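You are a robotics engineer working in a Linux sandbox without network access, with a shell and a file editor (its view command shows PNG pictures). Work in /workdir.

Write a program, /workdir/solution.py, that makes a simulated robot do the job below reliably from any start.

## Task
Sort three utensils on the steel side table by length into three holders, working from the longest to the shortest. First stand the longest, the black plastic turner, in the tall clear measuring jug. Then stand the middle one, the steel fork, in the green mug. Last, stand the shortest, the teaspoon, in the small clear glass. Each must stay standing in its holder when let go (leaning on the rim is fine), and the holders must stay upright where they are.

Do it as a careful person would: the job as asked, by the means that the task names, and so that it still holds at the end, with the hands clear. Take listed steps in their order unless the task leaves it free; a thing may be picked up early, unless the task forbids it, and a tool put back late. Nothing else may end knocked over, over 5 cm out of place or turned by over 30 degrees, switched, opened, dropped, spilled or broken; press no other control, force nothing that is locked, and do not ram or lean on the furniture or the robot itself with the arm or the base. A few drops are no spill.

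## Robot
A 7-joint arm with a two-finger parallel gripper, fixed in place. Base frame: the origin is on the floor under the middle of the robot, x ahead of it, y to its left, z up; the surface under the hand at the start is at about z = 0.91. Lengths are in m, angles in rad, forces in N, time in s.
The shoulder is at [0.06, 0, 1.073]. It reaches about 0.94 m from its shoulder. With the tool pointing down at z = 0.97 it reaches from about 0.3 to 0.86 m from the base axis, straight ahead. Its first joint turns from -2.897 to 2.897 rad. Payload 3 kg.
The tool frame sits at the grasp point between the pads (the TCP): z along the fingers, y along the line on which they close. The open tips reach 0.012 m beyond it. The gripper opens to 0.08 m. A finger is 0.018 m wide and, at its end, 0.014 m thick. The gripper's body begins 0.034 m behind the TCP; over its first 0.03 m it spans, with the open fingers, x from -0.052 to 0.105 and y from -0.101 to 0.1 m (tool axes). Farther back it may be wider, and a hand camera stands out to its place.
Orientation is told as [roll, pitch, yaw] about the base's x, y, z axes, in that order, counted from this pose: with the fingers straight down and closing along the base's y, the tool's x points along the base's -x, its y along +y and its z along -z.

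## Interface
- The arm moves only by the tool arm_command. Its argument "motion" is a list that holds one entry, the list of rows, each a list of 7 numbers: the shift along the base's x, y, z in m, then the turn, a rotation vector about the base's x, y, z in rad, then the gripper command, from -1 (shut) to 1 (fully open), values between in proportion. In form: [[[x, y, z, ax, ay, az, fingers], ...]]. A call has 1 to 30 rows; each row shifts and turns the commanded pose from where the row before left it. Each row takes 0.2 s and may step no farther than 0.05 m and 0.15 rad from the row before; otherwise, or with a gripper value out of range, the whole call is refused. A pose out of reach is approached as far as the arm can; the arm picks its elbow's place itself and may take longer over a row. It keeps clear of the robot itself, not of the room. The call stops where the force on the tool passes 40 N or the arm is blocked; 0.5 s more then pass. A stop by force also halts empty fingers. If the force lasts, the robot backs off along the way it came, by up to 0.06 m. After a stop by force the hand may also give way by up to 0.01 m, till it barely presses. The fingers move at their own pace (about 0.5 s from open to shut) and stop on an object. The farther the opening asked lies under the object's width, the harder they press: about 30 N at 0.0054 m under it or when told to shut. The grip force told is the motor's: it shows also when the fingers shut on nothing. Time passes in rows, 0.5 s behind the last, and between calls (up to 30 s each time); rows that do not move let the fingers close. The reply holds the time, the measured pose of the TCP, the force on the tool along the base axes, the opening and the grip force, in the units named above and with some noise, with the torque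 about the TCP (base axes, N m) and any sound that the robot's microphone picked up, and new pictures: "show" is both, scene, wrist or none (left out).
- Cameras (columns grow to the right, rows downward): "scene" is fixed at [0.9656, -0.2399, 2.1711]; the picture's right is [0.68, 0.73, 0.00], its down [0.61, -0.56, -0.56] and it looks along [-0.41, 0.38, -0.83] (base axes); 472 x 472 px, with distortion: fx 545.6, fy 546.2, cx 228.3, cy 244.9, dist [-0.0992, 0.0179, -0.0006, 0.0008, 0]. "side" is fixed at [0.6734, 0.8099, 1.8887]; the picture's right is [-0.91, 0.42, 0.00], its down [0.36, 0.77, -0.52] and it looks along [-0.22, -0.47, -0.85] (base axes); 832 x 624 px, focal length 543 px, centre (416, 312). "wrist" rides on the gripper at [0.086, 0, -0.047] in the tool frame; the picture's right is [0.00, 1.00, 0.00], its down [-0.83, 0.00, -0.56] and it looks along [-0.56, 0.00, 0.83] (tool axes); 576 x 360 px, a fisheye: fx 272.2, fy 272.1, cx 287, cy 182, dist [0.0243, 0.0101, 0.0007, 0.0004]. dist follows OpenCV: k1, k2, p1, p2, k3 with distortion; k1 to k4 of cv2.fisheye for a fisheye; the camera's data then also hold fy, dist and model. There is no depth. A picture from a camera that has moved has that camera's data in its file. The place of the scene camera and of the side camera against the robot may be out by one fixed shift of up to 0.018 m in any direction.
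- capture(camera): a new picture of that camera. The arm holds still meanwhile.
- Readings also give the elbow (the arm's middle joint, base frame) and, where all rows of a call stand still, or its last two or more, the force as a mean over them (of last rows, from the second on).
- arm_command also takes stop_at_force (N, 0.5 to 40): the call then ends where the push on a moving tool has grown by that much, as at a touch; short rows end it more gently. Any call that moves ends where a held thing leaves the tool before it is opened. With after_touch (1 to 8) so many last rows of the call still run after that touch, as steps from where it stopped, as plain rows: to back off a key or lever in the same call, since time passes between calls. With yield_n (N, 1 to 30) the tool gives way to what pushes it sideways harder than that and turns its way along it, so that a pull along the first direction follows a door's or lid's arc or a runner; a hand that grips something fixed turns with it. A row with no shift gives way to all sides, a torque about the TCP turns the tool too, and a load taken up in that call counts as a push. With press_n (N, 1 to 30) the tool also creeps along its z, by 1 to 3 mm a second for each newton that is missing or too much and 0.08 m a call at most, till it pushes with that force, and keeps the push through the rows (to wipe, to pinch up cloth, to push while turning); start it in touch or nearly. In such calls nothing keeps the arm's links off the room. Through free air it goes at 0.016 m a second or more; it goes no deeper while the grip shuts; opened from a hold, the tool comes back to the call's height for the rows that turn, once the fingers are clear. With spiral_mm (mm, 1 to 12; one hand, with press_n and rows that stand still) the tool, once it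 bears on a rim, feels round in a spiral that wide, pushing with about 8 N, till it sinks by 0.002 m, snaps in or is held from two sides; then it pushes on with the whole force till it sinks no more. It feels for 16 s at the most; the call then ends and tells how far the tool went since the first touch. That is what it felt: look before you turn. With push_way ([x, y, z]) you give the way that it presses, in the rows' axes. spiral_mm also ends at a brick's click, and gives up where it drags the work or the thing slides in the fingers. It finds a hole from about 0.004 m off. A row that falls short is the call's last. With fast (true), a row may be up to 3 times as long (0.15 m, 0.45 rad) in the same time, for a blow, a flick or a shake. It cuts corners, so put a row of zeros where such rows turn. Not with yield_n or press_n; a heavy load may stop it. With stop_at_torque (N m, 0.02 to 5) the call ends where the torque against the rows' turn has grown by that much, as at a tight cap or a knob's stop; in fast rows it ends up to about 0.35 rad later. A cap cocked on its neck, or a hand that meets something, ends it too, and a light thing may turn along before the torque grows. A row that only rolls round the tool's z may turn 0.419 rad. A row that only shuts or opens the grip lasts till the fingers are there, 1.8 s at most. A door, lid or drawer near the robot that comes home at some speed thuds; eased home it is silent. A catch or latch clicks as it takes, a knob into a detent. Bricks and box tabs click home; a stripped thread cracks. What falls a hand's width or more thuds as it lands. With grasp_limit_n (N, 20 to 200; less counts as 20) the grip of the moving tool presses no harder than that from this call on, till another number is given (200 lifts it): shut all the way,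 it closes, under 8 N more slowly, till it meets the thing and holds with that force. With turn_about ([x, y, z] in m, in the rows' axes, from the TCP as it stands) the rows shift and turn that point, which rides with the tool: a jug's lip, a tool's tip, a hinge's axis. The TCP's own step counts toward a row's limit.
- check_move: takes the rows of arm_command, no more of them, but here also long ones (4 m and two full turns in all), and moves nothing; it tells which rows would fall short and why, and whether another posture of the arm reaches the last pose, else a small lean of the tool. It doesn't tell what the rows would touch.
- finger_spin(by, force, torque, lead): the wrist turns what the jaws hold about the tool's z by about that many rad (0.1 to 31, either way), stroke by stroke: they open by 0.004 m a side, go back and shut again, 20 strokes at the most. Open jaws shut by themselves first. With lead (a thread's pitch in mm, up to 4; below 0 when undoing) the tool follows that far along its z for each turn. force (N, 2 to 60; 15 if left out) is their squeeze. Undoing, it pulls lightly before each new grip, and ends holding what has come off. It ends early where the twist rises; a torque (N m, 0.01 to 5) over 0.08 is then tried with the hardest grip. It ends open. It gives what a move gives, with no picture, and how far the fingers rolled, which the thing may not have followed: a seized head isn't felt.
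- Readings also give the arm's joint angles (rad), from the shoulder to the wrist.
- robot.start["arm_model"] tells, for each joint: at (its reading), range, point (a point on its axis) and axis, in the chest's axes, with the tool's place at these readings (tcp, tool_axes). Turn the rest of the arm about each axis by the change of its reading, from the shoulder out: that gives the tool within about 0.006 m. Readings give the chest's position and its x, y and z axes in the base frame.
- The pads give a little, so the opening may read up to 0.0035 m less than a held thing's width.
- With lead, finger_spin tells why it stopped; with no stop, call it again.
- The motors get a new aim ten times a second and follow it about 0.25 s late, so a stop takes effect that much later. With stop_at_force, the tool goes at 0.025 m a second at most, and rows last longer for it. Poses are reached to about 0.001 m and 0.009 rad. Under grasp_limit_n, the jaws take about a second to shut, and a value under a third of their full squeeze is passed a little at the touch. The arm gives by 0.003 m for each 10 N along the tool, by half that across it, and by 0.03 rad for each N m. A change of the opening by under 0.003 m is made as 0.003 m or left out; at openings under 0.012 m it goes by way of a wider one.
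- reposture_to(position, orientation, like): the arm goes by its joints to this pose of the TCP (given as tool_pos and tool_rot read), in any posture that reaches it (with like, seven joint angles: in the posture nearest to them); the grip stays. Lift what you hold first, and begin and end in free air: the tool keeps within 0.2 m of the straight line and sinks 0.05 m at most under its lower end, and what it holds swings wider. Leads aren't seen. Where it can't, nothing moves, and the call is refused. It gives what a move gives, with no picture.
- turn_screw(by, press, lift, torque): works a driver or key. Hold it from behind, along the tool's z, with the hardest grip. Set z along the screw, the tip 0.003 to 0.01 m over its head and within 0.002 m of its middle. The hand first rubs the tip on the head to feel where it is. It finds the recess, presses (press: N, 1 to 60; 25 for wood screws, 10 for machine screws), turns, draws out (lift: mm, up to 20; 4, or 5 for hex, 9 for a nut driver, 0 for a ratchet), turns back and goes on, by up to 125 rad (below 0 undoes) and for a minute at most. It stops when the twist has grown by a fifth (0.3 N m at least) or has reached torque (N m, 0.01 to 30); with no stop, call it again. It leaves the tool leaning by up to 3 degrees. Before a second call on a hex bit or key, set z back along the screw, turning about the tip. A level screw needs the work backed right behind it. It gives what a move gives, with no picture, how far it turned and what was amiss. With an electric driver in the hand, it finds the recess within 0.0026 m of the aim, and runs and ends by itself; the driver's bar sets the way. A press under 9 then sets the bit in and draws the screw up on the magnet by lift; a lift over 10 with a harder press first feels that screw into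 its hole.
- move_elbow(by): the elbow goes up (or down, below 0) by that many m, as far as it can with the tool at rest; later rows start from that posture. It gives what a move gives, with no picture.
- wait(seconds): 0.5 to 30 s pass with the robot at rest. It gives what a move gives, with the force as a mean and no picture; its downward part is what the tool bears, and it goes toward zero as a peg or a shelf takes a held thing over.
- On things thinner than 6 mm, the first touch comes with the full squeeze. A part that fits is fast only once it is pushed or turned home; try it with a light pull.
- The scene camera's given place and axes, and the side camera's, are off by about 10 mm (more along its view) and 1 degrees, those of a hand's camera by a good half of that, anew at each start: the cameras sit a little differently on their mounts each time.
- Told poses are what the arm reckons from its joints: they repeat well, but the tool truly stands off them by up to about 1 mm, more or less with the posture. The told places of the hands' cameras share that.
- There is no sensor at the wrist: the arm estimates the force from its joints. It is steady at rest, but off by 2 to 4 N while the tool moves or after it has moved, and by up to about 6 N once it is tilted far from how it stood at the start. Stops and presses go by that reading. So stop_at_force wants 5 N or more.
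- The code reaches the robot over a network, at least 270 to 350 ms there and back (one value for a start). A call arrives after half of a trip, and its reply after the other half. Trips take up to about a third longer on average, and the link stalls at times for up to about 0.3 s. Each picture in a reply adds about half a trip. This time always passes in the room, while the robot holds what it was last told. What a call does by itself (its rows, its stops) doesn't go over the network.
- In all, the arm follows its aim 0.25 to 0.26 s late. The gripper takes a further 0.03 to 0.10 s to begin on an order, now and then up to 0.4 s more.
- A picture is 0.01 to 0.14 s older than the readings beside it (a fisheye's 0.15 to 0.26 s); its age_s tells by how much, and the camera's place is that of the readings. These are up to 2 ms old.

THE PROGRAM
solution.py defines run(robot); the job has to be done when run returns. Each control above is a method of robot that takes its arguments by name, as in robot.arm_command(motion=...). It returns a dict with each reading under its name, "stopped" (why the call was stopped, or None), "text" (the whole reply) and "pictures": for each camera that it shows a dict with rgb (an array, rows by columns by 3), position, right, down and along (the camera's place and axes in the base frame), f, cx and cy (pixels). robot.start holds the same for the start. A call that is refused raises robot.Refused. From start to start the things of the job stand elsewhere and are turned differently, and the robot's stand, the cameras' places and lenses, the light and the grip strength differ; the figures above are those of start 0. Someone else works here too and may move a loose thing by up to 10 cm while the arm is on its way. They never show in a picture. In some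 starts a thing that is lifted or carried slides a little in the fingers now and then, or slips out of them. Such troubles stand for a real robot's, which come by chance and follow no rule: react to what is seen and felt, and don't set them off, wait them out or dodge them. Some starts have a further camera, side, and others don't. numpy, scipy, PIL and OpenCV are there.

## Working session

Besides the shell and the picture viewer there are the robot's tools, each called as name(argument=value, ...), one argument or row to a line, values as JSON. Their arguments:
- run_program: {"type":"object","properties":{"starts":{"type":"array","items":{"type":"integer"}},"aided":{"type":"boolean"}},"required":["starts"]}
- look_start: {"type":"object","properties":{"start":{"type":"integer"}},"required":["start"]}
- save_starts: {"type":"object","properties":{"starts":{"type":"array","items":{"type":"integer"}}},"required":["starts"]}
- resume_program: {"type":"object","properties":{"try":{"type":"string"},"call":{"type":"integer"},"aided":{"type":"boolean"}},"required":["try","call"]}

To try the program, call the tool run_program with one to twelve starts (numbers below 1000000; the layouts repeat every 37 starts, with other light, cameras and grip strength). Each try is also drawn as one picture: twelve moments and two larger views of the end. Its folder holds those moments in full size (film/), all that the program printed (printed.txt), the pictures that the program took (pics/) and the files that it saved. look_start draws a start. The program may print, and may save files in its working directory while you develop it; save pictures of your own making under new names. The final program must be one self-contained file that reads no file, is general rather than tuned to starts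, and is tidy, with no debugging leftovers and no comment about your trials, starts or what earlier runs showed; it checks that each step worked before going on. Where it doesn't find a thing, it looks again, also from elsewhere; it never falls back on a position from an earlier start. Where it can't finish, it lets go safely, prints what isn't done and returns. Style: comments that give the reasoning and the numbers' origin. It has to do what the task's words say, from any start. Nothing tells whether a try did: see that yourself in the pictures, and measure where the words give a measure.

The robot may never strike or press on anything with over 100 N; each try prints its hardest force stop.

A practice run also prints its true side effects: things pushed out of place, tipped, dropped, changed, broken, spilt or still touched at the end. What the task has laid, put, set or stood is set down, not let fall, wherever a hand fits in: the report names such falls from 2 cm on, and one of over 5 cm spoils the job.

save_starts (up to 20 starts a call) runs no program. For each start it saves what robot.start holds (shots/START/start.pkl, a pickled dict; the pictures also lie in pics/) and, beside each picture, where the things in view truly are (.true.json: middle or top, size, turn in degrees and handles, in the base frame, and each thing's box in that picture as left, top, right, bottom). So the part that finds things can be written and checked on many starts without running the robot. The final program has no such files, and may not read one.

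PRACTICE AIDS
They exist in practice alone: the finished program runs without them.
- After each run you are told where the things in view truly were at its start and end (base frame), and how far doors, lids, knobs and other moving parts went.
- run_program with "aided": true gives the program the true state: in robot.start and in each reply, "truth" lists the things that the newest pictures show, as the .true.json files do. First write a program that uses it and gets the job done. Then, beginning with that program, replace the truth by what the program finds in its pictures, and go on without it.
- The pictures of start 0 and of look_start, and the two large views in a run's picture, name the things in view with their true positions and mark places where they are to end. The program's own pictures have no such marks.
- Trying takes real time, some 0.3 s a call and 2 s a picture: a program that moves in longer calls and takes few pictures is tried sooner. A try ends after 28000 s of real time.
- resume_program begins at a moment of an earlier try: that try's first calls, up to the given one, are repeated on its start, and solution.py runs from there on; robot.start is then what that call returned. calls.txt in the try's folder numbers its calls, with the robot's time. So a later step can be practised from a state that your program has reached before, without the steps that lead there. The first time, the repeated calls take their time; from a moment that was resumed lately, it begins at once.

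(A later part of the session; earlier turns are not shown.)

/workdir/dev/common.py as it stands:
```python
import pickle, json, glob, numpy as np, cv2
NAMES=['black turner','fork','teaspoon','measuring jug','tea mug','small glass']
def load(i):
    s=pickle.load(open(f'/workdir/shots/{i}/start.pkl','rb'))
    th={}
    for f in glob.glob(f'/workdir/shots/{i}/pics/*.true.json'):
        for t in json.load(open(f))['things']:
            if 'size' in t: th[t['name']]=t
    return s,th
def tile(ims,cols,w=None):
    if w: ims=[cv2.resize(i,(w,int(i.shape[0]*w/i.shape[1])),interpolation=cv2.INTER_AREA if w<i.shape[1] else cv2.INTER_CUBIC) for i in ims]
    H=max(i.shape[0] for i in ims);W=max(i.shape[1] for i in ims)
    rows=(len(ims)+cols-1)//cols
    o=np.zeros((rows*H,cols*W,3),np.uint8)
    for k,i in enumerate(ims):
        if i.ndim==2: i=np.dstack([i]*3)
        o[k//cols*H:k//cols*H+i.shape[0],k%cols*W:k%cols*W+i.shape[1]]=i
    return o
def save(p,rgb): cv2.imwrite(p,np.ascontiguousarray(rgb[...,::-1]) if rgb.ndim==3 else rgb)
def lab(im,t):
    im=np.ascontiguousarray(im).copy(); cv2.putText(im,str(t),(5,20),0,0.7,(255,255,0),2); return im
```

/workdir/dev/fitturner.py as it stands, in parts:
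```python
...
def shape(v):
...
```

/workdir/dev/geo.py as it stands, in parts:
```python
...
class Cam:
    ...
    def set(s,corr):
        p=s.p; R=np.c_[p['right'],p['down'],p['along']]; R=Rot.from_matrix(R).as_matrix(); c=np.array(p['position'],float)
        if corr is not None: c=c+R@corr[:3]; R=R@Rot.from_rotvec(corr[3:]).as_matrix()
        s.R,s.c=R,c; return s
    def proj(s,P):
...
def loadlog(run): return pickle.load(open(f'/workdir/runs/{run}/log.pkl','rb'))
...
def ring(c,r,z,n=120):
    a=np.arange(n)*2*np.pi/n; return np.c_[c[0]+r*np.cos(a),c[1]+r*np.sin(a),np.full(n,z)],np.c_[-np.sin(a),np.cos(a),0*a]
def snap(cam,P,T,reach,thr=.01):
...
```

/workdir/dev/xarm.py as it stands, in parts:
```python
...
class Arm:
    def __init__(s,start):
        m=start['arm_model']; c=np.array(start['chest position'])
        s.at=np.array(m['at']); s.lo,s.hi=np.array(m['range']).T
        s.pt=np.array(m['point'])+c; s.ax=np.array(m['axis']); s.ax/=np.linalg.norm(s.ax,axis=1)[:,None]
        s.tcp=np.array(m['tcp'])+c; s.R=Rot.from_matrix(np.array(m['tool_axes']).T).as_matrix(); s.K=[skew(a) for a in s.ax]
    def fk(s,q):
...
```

View /workdir/dev/a.png

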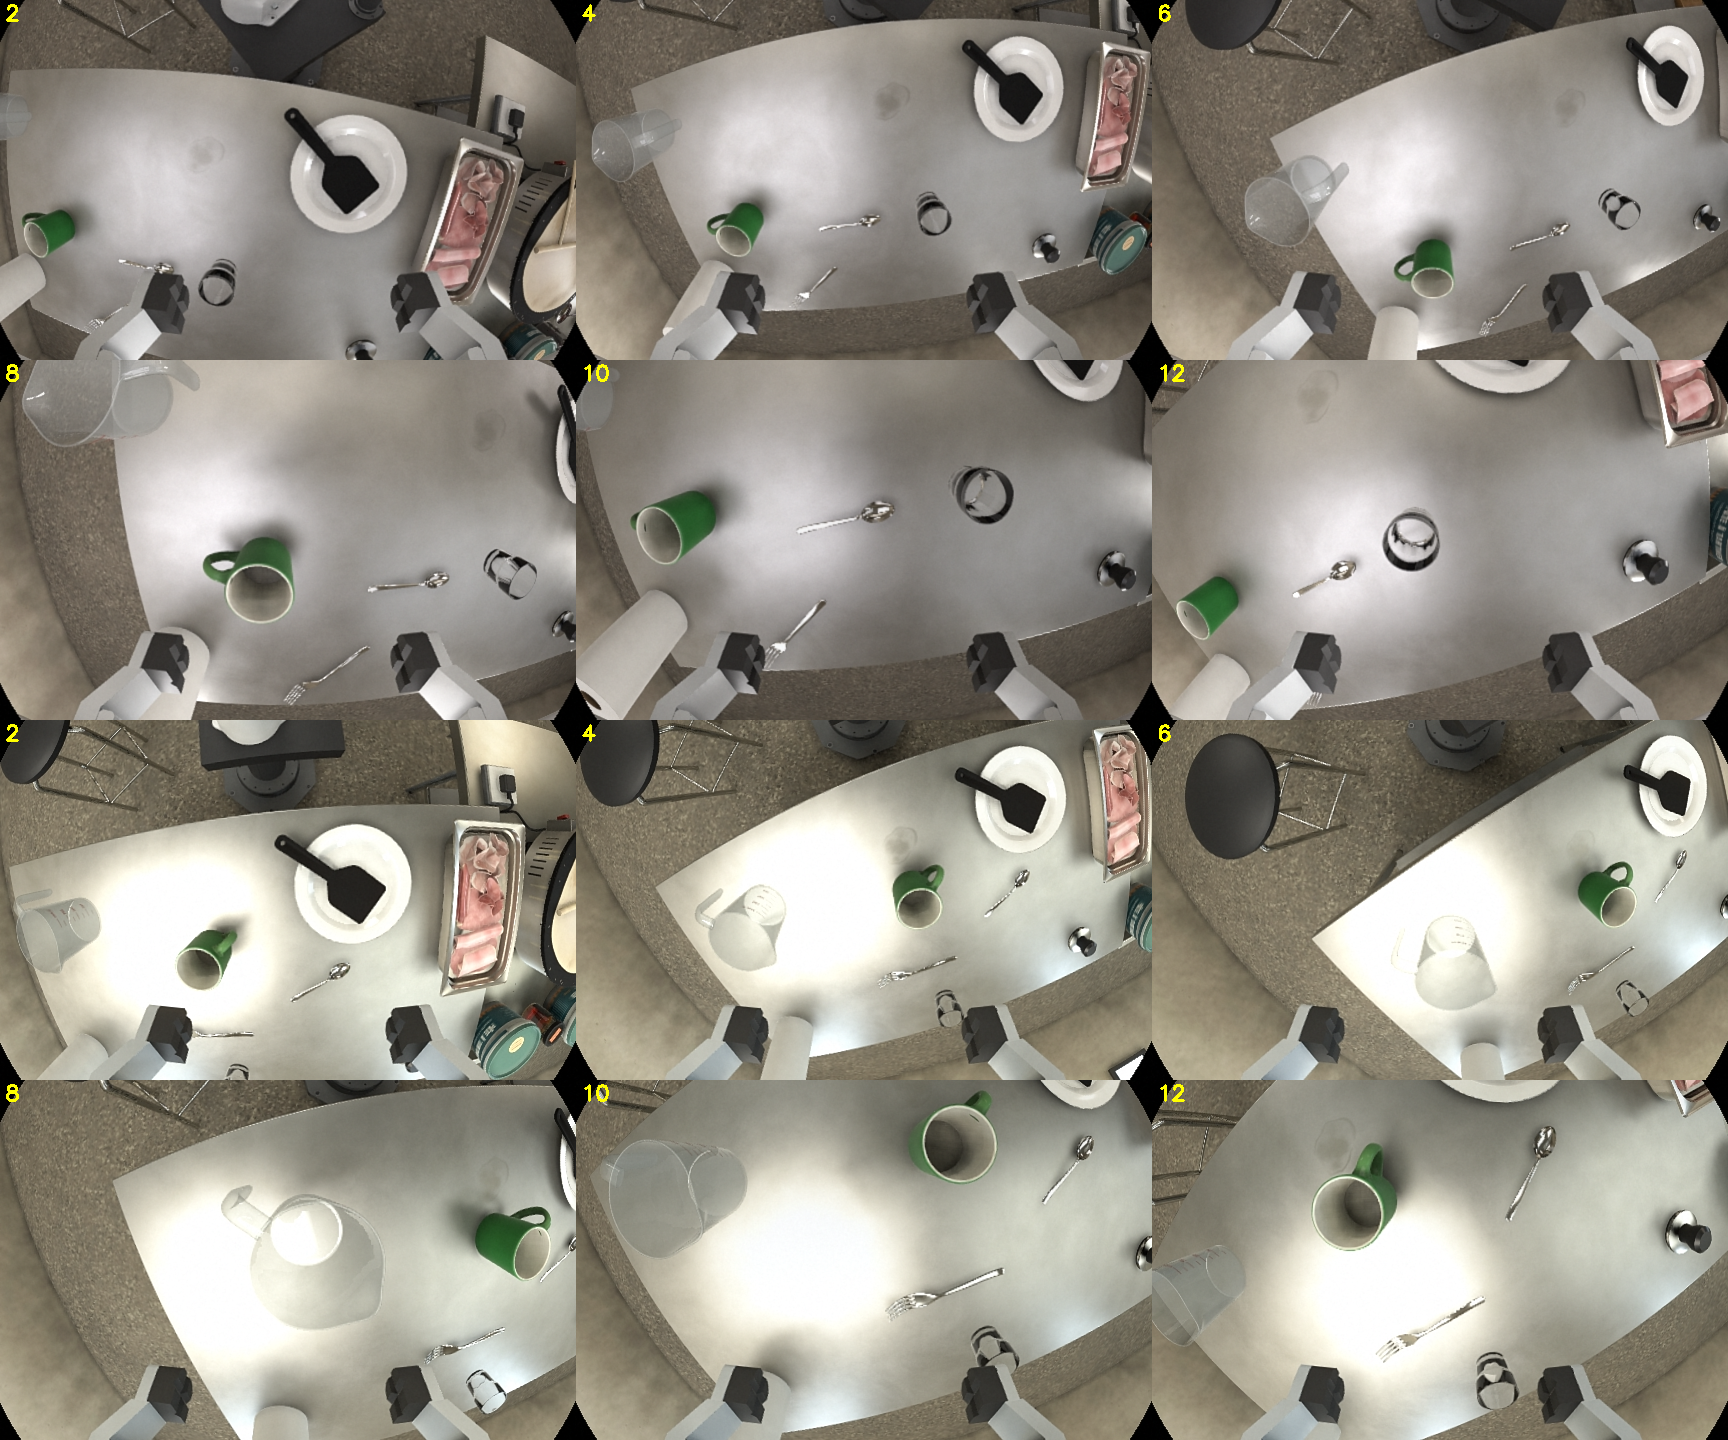

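```bash
cd /workdir/dev; cat > dims.py <<'E'
from common import *
from geo import *
import sys
def cone(c,d,cam,opaque):
    rt,h,rb,zb=d; P1,T1=ring(c,rt,.91+h,48); P0,T0=ring(c,rb,.91+zb,36)
    v=cam.c[:2]-c[:2]; D=np.hypot(*v); rc=rb+(rt-rb)*(cam.c[2]-.91-zb)/(h-zb); a0=np.arctan2(v[1],v[0]); half=np.arccos(min(1,abs(rc)/D)*np.sign(rc))
    P=[P1,P0];T=[T1,T0]; w=[np.ones(48,bool),((P0[:,:2]-c[:2])@v/D/rb>np.cos(half))|(not opaque)]
    for g in (1,-1):
        e=np.array([np.cos(a0+g*half),np.sin(a0+g*half),0]); a=np.r_[c[:2],.91+zb]+rb*e; b=np.r_[c[:2],.91+h]+rt*e
        P.append(a+np.linspace(.15,.9,10)[:,None]*(b-a)); T.append(np.tile(b-a,(10,1))*10); w.append(np.full(10,half>.5))
    return np.concatenate(P),np.concatenate(T),np.concatenate(w)
D0={'measuring jug':[.059,.145,.045,.001],'tea mug':[.039,.095,.039,.003],'small glass':[.031,.08,.025,.001],'white dish':[.1043,.019,.06,0],'roll':[.055,.23,.055,0],'pad':[.02,.064,.04,.005]}
for st in (0,1,3,5,8,12,15,18):
    L=loadlog(f'006_start{st}'); T={}
    for n,k,o in L: T.update({t['name']:t for t in o.get('truth',[]) if 'size' in t})
    cams=[Cam(o['pictures']['wrist']) for n,k,o in L if 'wrist' in o.get('pictures',{})]
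    dish=np.array(T['white dish']['centre']); y=np.radians(T['white dish']['yaw']-135); Rz=Rot.from_rotvec([0,0,y]).as_matrix()
    cs={}
    for n,off in (('measuring jug',-.0145),('tea mug',-.019),('small glass',0),('white dish',0)):
        yy=np.radians(T[n]['yaw']); cs[n]=np.array(T[n]['centre'][:2])+off*np.array([np.cos(yy),np.sin(yy)])
    cs['roll']=(dish+Rz@[.892-.172,.161-.407,0])[:2]; cs['pad']=(dish+Rz@[.196,.384,0])[:2]
    N=list(D0); x=np.concatenate([np.zeros(6)]+[np.r_[cs[n],D0[n]] for n in N]); x0=x.copy()
    for reach in (7,5,3,2,2):
        ob=[]
        for c in cams:
            c.set(x[:6])
            for j,n in enumerate(N):
                v=x[6+6*j:12+6*j]; P,Tt,w=cone(v[:2],v[2:],c,j not in(0,2)); ok,q,nn=snap(c,P,Tt,reach,.004)
                if j==3: w[48:]=False
                if j==5: w[84:]=False
                ob.append((c,j,ok&w&(q[:,1]<265),q,nn))
        def res(x):
            for c in cams: c.set(x[:6])
            r=[((c.proj(cone(x[6+6*j:8+6*j],x[8+6*j:12+6*j],c,1)[0])-q)*nn).sum(1)[ok] for c,j,ok,q,nn in ob if ok.any()]
            return np.concatenate(r+[(x-x0)/.02])
        s=least_squares(res,x,loss='cauchy',f_scale=reach/4,x_scale=1e-3,max_nfev=6); x=s.x
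    print(st,'cam',np.round(x[:6]*1e3,1),round(np.median(np.abs(s.fun)),2))
    o=''
    for j,n in enumerate(N):
        e=x[6+6*j:8+6*j]-cs[n]
        if n in T: yy=np.radians(T[n]['yaw']); e=np.array([[np.cos(yy),np.sin(yy)],[-np.sin(yy),np.cos(yy)]])@e
        o+=n[-4:]+' '+' '.join('%.0f'%v for v in e*1e3)+': '+' '.join('%.1f'%v for v in x[8+6*j:12+6*j]*1e3)+' | '
    print('  ',o)
E
time python3 dims.py
```

```text
0 cam [ 2.3 -2.4  0.2 -3.3 -8.4  5.2] 0.41
    jug -0 -1: 58.6 144.9 49.8 1.2 |  mug 2 -1: 37.2 97.3 37.7 4.2 | lass -1 -0: 31.3 78.7 25.7 1.1 | dish 1 0: 105.4 16.1 60.0 0.0 | roll -5 18: 55.5 230.0 54.8 -1.0 | pad -0 1: 22.2 56.7 37.3 11.3 | 
1 cam [-11.8  -2.1   0.9  -4.3  14.4   5.5] 0.5
    jug -4 -0: 58.7 139.9 49.6 -3.9 |  mug 2 -5: 37.5 89.8 37.0 2.5 | lass -4 1: 30.8 76.0 25.0 14.2 | dish -3 2: 105.0 13.3 60.0 -0.0 | roll -211 -36: 55.5 230.0 -242.6 -82.2 | pad -0 -1: 15.3 59.2 37.7 6.8 | 
3 cam [ 0.1 -2.9 -5.2  5.5  3.4  4.6] 0.5
    jug 1 -0: 58.0 147.6 49.4 4.2 |  mug 1 1: 37.7 95.1 36.7 6.1 | lass -0 -1: 31.2 83.1 24.8 3.2 | dish 0 -1: 105.0 20.2 60.0 0.0 | roll 4 16: 34.7 229.9 48.5 -7.5 | pad -0 5: 22.6 57.8 35.5 8.8 | 
5 cam [ 4.8 -3.5  5.7 -4.1  4.7 14.1] 0.34
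    jug -2 -4: 59.2 151.4 49.4 9.6 |  mug 2 2: 34.8 99.3 38.3 11.3 | lass 1 -2: 30.8 83.2 25.1 23.3 | dish -1 2: 104.6 23.2 60.0 0.0 | roll -5 3: 68.8 230.0 59.9 -5.2 | pad -1 -1: 21.8 61.2 37.7 16.5 | 
8 cam [-1.4  1.6  0.9  2.6 11.6 -5.5] 0.34
    jug 2 -1: 59.2 152.4 49.5 9.1 |  mug 0 1: 39.1 97.7 37.0 5.3 | lass -0 1: 30.9 82.7 25.3 20.8 | dish -0 -1: 104.8 20.5 60.0 0.0 | roll 16 6: 54.6 230.0 59.7 -8.1 | pad 0 -0: 22.9 61.6 36.1 14.2 | 
12 cam [  6.1  -1.7   8.3  -5.9  -0.4 -19.9] 0.44
    jug -2 -2: 57.0 147.8 48.1 8.6 |  mug -0 1: 36.8 100.2 37.6 6.1 | lass -3 -1: 31.2 80.2 25.6 1.8 | dish 1 3: 105.1 18.3 60.0 0.0 | roll 8 8: 36.5 229.6 60.8 3.3 | pad -4 1: 22.1 57.4 37.5 0.4 | 
15 cam [-0.5 -9.5  3.  -7.  -1.8 -0.7] 0.46
    jug -1 0: 58.9 140.4 49.0 -1.5 |  mug 2 1: 37.0 91.4 38.0 3.4 | lass -2 -2: 28.4 80.1 25.2 -3.3 | dish 0 1: 104.5 16.2 60.0 0.0 | roll -28 -75: 55.3 231.2 -18.7 -43.8 | pad 3 5: 22.7 53.6 37.0 -3.0 | 
18 cam [-1.6  4.8 -5.7 -5.2 -6.9  6.3] 0.3
    jug -1 1: 58.9 145.4 49.4 4.2 |  mug 1 0: 37.3 93.4 37.5 5.3 | lass -2 1: 30.5 78.9 26.2 0.8 | dish 1 1: 104.6 16.6 60.0 0.0 | roll 21 -3: 66.6 229.8 60.0 -22.4 | pad -2 4: 22.4 56.5 37.6 10.5 | 
real	1m33.171s
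user	1m46.038s
sys	0m0.284s
```

```bash
mkdir -p /workdir/src; cd /workdir/src; cat > p0_head.py <<'E'
"""Stand the turner in the jug, the fork in the mug and the teaspoon in the glass.

A survey with the hand's camera finds every thing by matching its outline, and the same
outlines correct the cameras' mounts.  Each utensil is taken by its handle with the hand
leaning 35 degrees, so that a quarter turn hangs it head down with the hand still above the
holder's rim.  Head down keeps its weight inside the holder.  Where that grip is out of reach
or hemmed in, the utensil is first laid on a free spot of the table.

Poses are 4 x 4 matrices in the base frame; lengths are in m and angles in rad.
"""
import itertools
from dataclasses import dataclass

import cv2
import numpy as np
from scipy.spatial.transform import Rotation

TABLE = 0.91  # height of the table top, from the robot's description
UP = np.array([0.0, 0.0, 1.0])
DEG = np.pi / 180


class Trouble(Exception):
    """A step did not work; the message tells what was seen or felt."""


# ---------------------------------------------------------------- poses

def pose(shift=(0, 0, 0), turn=(0, 0, 0)):
    """The pose that turns by a rotation vector and then shifts."""
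    matrix = np.eye(4)
    matrix[:3, :3] = Rotation.from_rotvec(turn).as_matrix()
    matrix[:3, 3] = shift
    return matrix


def apply(poses, points):
    """Points (n, 3), given in one pose or in a stack of poses, in the outer frame."""
    return points @ np.swapaxes(poses[..., :3, :3], -1, -2) + poses[..., None, :3, 3]


def turn_between(start, end):
    """The rotation vector, about the base's axes, that leads from one pose to another."""
    return Rotation.from_matrix(end[..., :3, :3] @ np.swapaxes(start[..., :3, :3], -1, -2)).as_rotvec()


def heading(angle):
    """The level unit vector at that angle from the base's x."""
    return np.stack([np.cos(angle), np.sin(angle), np.zeros_like(angle)], -1)


def bearing(vector):
    return np.arctan2(vector[..., 1], vector[..., 0])


def norm(vectors):
    return np.linalg.norm(vectors, axis=-1)


def unit(vectors):
    return vectors / (norm(vectors)[..., None] + 1e-12)


E
cat > p2_arm.py <<'E'
# ---------------------------------------------------------------- the arm's model

def row_of_balls(start, end, count, radius):
    return [(*point, radius) for point in np.linspace(start, end, count)]


# Balls (x, y, z, radius in the tool frame) that cover the hand: the spans of the robot's
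# description, shared out among its parts as the hand shows in profile.
HAND_BALLS = np.array(
    row_of_balls((0, -0.082, -0.057), (0, 0.082, -0.057), 9, 0.024)        # palm
    + row_of_balls((0, -0.076, -0.086), (0, 0.076, -0.086), 5, 0.034)      # back of the hand
    + row_of_balls((-0.039, -0.012, -0.056), (-0.039, 0.012, -0.056), 2, 0.018)  # box on its side
    + row_of_balls((0.093, -0.006, -0.062), (0.093, 0.006, -0.062), 2, 0.022)    # camera
    + row_of_balls((0.07, 0, -0.08), (0.045, 0, -0.092), 2, 0.012)         # camera's stalk
    + [(0, 0, -0.135, 0.072), (0, 0, -0.2, 0.058), (0, 0, -0.25, 0.055)])  # last link


def finger_balls(opening):
    """Balls over both fingers, which are 18 mm wide and 14 mm thick at the tip."""
    return np.array([(0, side * (opening / 2 + out), z, radius) for side in (-1, 1)
                     for out, z, radius in ((0.007, 0.003, 0.011), (0.014, -0.019, 0.015))])


class Arm:
    """Kinematics from robot.start["arm_model"], for many postures at once."""

    def __init__(self, start):
        model, chest = start["arm_model"], np.array(start["chest position"])
        self.home = np.array(model["at"])
        self.low, self.high = np.array(model["range"]).T
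        self.points = np.array(model["point"]) + chest
        self.axes = unit(np.array(model["axis"]))
        self.shoulder = self.points[0]
        self.tool = pose(model["tcp"] + chest,
                         Rotation.from_matrix(np.array(model["tool_axes"]).T).as_rotvec())

    def forward(self, joints):
        """The tool's poses, and a point and the axis of each joint."""
        link = np.tile(np.eye(4), (len(joints), 1, 1))
        points, axes = [], []
        for point, axis, angle in zip(self.points, self.axes, (joints - self.home).T):
            points.append(link[:, :3, :3] @ point + link[:, :3, 3])
            axes.append(link[:, :3, :3] @ axis)
            cross, angle = np.cross(np.eye(3), axis), angle[:, None, None]
            link[:, :3, :3] = link[:, :3, :3] @ (np.eye(3) + np.sin(angle) * cross
                                                 + (1 - np.cos(angle)) * (cross @ cross))
            link[:, :3, 3] = points[-1] - link[:, :3, :3] @ point
        return link @ self.tool, np.stack(points, 1), np.stack(axes, 1)

    def solve(self, goals, joints, settle=0):
        """Damped least squares from these postures; gives the postures and their misses.

        For `settle` further rounds the spare freedom eases the joints off their ends and keeps
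        the elbow up.  Without it the steps are the shortest, as are the robot's own in a row.
        """
        for step in range(settle + 15):
            tools, points, axes = self.forward(joints)
            # A turn of 1 rad counts as 0.3 m.
            miss = np.hstack([goals[..., :3, 3] - tools[:, :3, 3], 0.3 * turn_between(tools, goals)])
            columns = np.concatenate([np.cross(axes, tools[:, None, :3, 3] - points), 0.3 * axes], 2)
            rows = columns.transpose(0, 2, 1)
            ease = np.zeros_like(joints)
            if step < settle:
                ease = np.clip(joints, self.low + 0.4, self.high - 0.4) - joints
                ease[:, 2] -= 0.1 * joints[:, 2]
            change = ease + (columns @ np.linalg.solve(rows @ columns + 2e-4 * np.eye(6),
                                                       miss[..., None] - rows @ ease[..., None]))[..., 0]
            change /= np.maximum(1, np.abs(change).max(1, keepdims=True) / 0.35)
            joints = np.clip(joints + change, self.low + 0.04, self.high - 0.04)
        return joints, norm(miss)

    def seeds(self, goals):
        """Eight postures for each goal to search from, spread over the wrist's two rolls."""
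        wrists = [(-1.4, -2.6), (-1.4, -0.5), (-1.4, 1.2), (0, -3), (0, -1.5), (0, 0), (1.4, -2), (1.4, 0.5)]
        joints = np.tile([[0, 0.3, 0, 1.7, five, 1.2, seven] for five, seven in wrists], (len(goals), 1, 1))
        joints[:, :, 0] = bearing(goals[:, :3, 3] - self.shoulder)[:, None]
        return joints

    def strain(self, joints):
        """0 for an easy posture; it grows near the joints' ends and with a stretched elbow."""
        to_end = np.minimum(joints - self.low, self.high - joints)
        # The elbow is straight at 0.47 rad, where the arm cannot follow a row outward.
        return (6 * np.clip(0.3 - to_end, 0, None).sum(1) + 6 * np.clip(0.85 - joints[:, 3], 0, None)
                + 0.3 * np.abs(joints[:, 2]))

    def clearance(self, joints, obstacles, opening, load):
        """The least gap from hand, arm and load (balls in the tool frame) to anything else."""
        tools, points, axes = self.forward(joints)
        elbow, wrist = points[:, 3], points[:, 5]
        # Wrist and forearm are about 0.11 m thick, and bulge along the sixth axis.
        links = np.stack([wrist, wrist + 0.055 * axes[:, 5], wrist - 0.055 * axes[:, 5]]
                         + [wrist + share * (elbow - wrist) for share in (0.25, 0.5, 0.75)], 1)
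        gap = np.minimum(hand_clearance(tools, obstacles, opening, load),
                         np.minimum(gaps(links, obstacles), links[..., 2] - TABLE).min(1) - 0.058)
        # The robot's own column and upper arm, as rods of 0.085 m radius.
        balls = np.vstack([HAND_BALLS, load])
        centres = apply(tools, balls[:, :3]) - self.shoulder
        for rod in (-0.35 * UP[None], elbow - self.shoulder):
            along = np.clip((centres @ rod[:, :, None]) / (rod ** 2).sum(1)[:, None, None], 0, 1)
            gap = np.minimum(gap, (norm(centres - along * rod[:, None]) - balls[:, 3]).min(1) - 0.085)
        return gap


def gaps(points, obstacles):
    """Distance from points to the nearest obstacle, an upright cylinder (x, y, radius, top)."""
    gap = np.full(points.shape[:-1], 1.0)
    for x, y, radius, top in obstacles:
        aside, above = np.hypot(points[..., 0] - x, points[..., 1] - y) - radius, points[..., 2] - top
        gap = np.minimum(gap, np.where((aside > 0) & (above > 0), np.hypot(aside, above),
                                       np.maximum(aside, above)))
    return gap


def hand_clearance(tools, obstacles, opening, load):
    """The least gap round the hand.  Only the fingers and the load are meant to meet the table."""
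    balls = np.vstack([HAND_BALLS, finger_balls(opening), load])
    centres = apply(tools, balls[:, :3])
    # The table's height is known exactly, so a gap to it counts as 8 mm more than others.
    over_table = centres[..., :len(HAND_BALLS), 2] - HAND_BALLS[:, 3] - TABLE + 0.008
    return np.minimum((gaps(centres, obstacles) - balls[:, 3]).min(-1), over_table.min(-1))


NO_LOAD = np.zeros((0, 4))


@dataclass
class Plan:
    """One of several candidate moves: its tool poses, the postures there, and its cost."""
    index: int
    tools: np.ndarray
    joints: np.ndarray
    cost: float


def plan_moves(arm, joints_now, moves, costs, obstacles, opening, load=NO_LOAD, most=80):
    """Plans for the candidate moves that the arm can make, the cheapest first.

    A move is a list of tool poses along a line; the first is the most hemmed in and the last
    is the one in free air, where the arm arrives.
    """
    def crowding(gap):
        # 4 mm is about what the places are good to; a gap under 30 mm is taken only at need.
        return np.where(gap < 0.004, np.inf, 3 * np.clip(1 - gap / 0.03, 0, None) ** 2)

    moves, costs = np.array(moves), np.array(costs, float)
    rough = costs + crowding(hand_clearance(moves, obstacles, opening, load).min(1))
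    tried = np.argsort(rough)[:min(most, np.isfinite(rough).sum())]
    if not len(tried):
        return []
    joints = arm.seeds(moves[tried, 0])
    tried, joints = np.repeat(tried, joints.shape[1]), joints.reshape(-1, 7)
    postures, strain, gap = [], 0, 1
    for key in range(moves.shape[1]):
        joints, miss = arm.solve(moves[tried, key], joints, settle=0 if key else 25)
        postures.append(joints)
        strain = np.maximum(strain, np.where((miss < 5e-4) & (joints[:, 3] > 0.56), arm.strain(joints), np.inf))
        gap = np.minimum(gap, arm.clearance(joints, obstacles, opening, load))
    total = costs[tried] + strain + crowding(gap) + 0.1 * np.abs(joints - joints_now).sum(1)
    postures = np.stack(postures, 1)
    return [Plan(tried[k], moves[tried[k]], postures[k], total[k])
            for k in np.argsort(total) if np.isfinite(total[k])]


E
cat > /workdir/dev/t_reach.py <<'E'
import time
from common import *
exec(open('/workdir/src/p0_head.py').read()); exec(open('/workdir/src/p2_arm.py').read())
FLIP=pose(turn=(np.pi,0,0))
def grasp(U,x,z,tilt,roll,flip,op):
    R=U@pose(turn=(roll,0,0))@pose(turn=(0,-tilt,0))@FLIP@pose(turn=(0,0,np.pi*flip))
    corners=np.array([(a,b*(op/2+.012),.012) for a in(-.009,.009) for b in(-1,1)])
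    low=(corners@R[:3,:3].T)[:,2].min(); R=R.copy(); R[:3,3]=apply(U,np.array([[x,0,z]]))[0]; R[2,3]=max(R[2,3],TABLE+.001-low); return R
for i in range(37):
    s,th=load(i); arm=Arm(s); o=f'{i:2d} '
    ob=[]
    for n,off,r,h in (('measuring jug',-.0145,.062,.145),('tea mug',-.019,.04,.095),('small glass',0,.032,.08)):
        c=np.array(th[n]['centre'])+off*heading(th[n]['yaw']*DEG); ob.append((c[0],c[1],r,TABLE+h))
    t=th['black turner']; dish=np.array(t['centre'])+pose(turn=(0,0,(t['yaw']+85)*DEG))[:3,:3]@[-.0145,.049,0]; ob.append((dish[0],dish[1],.105,TABLE+.022))
    for n,xs,zs,op in (('black turner',[-.085],[.031],.045),('fork',[-.028,-.01,.01],[.008,.0095,.011],.03),('teaspoon',[-.028,-.01,.012],[.005,.009,.013],.026)):
        U=pose([*th[n]['centre'][:2],TABLE],(0,0,th[n]['yaw']*DEG+np.pi*(n[0]=='b')))
        res=''
        for tilt in (35,27,20):
            g=grasp(U,xs[0],zs[0],tilt*DEG,0,0,op); back=unit(UP-g[:3,2]*(n[0]!='b'))
            P=plan_moves(arm,arm.home,[[pose(back*h)@g for h in(0,.04,.08)]],[0],ob,op)
            if P: res=f'D{tilt} {P[0].cost:.1f}'; break
        if not res:
            C=list(itertools.product(range(len(xs)),(0,-12,12,-24,24,-35,35),(0,-7,7,-14,14,-20,20),(0,1)))
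            C=[c for c in C]
            G=[grasp(U,xs[k],zs[k],a*DEG,r*DEG,f,op) for k,a,r,f in C]
            P=plan_moves(arm,arm.home,[[pose(unit(UP-g[:3,2])*h)@g for h in(0,.04,.08)] for g in G],[abs(r)*.15+abs(a)*.01 for k,a,r,f in C],ob,op,most=300)
            res=f'F{C[P[0].index]} {P[0].cost:.1f}' if P else 'NONE'
        o+=f'| {res:24s}'
    print(o)
E
cd ../dev; time python3 t_reach.py
```

```text
 0 | F(0, -24, 0, 1) 0.8     | F(2, -12, 0, 0) 0.4     | D35 0.8                 
 1 | F(0, -24, 0, 1) 1.1     | D20 1.5                 | F(2, -12, 0, 0) 0.5     
 2 | D35 3.2                 | D35 0.4                 | F(2, 0, 0, 0) 0.3       
 3 | F(0, -24, 0, 1) 0.8     | D35 0.9                 | F(1, 0, -7, 0) 1.6      
 4 | D35 2.8                 | D35 0.5                 | D20 0.4                 
 5 | F(0, -35, 0, 1) 1.9     | D35 0.6                 | F(2, -12, 0, 0) 0.5     
 6 | F(0, -24, 0, 1) 0.8     | D35 2.1                 | D20 0.4                 
 7 | F(0, -24, 0, 1) 0.8     | D35 0.5                 | F(0, 12, -14, 0) 2.7    
 8 | D35 2.5                 | D35 0.8                 | D35 0.4                 
 9 | D35 2.7                 | D35 0.5                 | F(2, 0, 0, 0) 0.4       
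10 | D35 4.1                 | F(2, -35, 0, 1) 1.3     | F(2, -12, 0, 0) 0.5     
11 | F(0, -35, 0, 1) 1.5     | D35 0.5                 | F(0, 0, 7, 1) 1.5       
12 | F(0, -35, 0, 1) 1.5     | F(2, 0, 0, 0) 0.4       | F(1, 0, -7, 0) 1.4      
13 | D35 2.6                 | D27 2.5                 | F(1, 0, 7, 1) 1.4       
14 | F(0, -35, 0, 1) 2.0     | F(0, 0, 0, 0) 0.4       | D20 1.7                 
15 | F(0, -24, 0, 1) 0.9     | F(2, -12, 0, 0) 0.6     | D35 0.4                 
16 | D35 3.4                 | D27 0.7                 | F(2, -24, 0, 1) 0.4     
17 | F(0, -35, 0, 1) 2.0     | F(2, 0, 0, 0) 0.3       | F(2, 0, 0, 0) 0.3       
18 | F(0, -24, 0, 1) 0.8     | D35 2.4                 | D35 0.6                 
19 | F(0, -24, 0, 1) 0.8     | D20 0.9                 | D35 1.3                 
20 | F(0, -24, 0, 1) 1.1     | D35 0.6                 | D35 0.7                 
21 | D35 2.5                 | D35 0.3                 | D27 2.9                 
22 | D35 3.2                 | D35 0.3                 | F(2, 0, 0, 0) 0.4       
23 | F(0, -35, 0, 1) 1.9     | D35 0.5                 | F(2, 0, 0, 0) 0.4       
24 | D35 2.7                 | D35 0.5                 | F(2, 0, 0, 0) 0.2       
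25 | F(0, -24, 0, 1) 0.8     | F(2, 0, 0, 0) 0.3       | F(2, 0, 0, 0) 0.3       
26 | F(0, -24, 0, 1) 0.8     | D27 1.5                 | D27 0.3                 
27 | D35 2.6                 | D35 1.2                 | F(2, 24, 0, 1) 2.5      
28 | D35 3.2                 | F(2, 0, 0, 0) 0.3       | D35 0.5                 
29 | F(0, -24, 0, 1) 1.1     | F(2, 0, 0, 0) 0.3       | D35 1.3                 
30 | D35 3.2                 | D35 2.3                 | F(0, 24, -14, 0) 3.0    
31 | D35 3.2                 | D35 0.7                 | D35 0.5                 
32 | F(0, -24, 0, 1) 1.1     | D35 2.0                 | F(2, 0, 0, 0) 0.4       
33 | F(0, -35, 0, 1) 1.5     | D35 0.4                 | D20 1.6                 
34 | F(0, -24, 0, 1) 1.1     | D35 0.4                 | D20 3.7                 
35 | D35 2.8                 | F(2, 0, 0, 0) 0.4       | D35 0.4                 
36 | D35 2.5                 | D27 0.7                 | D35 0.7                 
real	1m0.215s
user	0m59.761s
sys	0m0.524s
```

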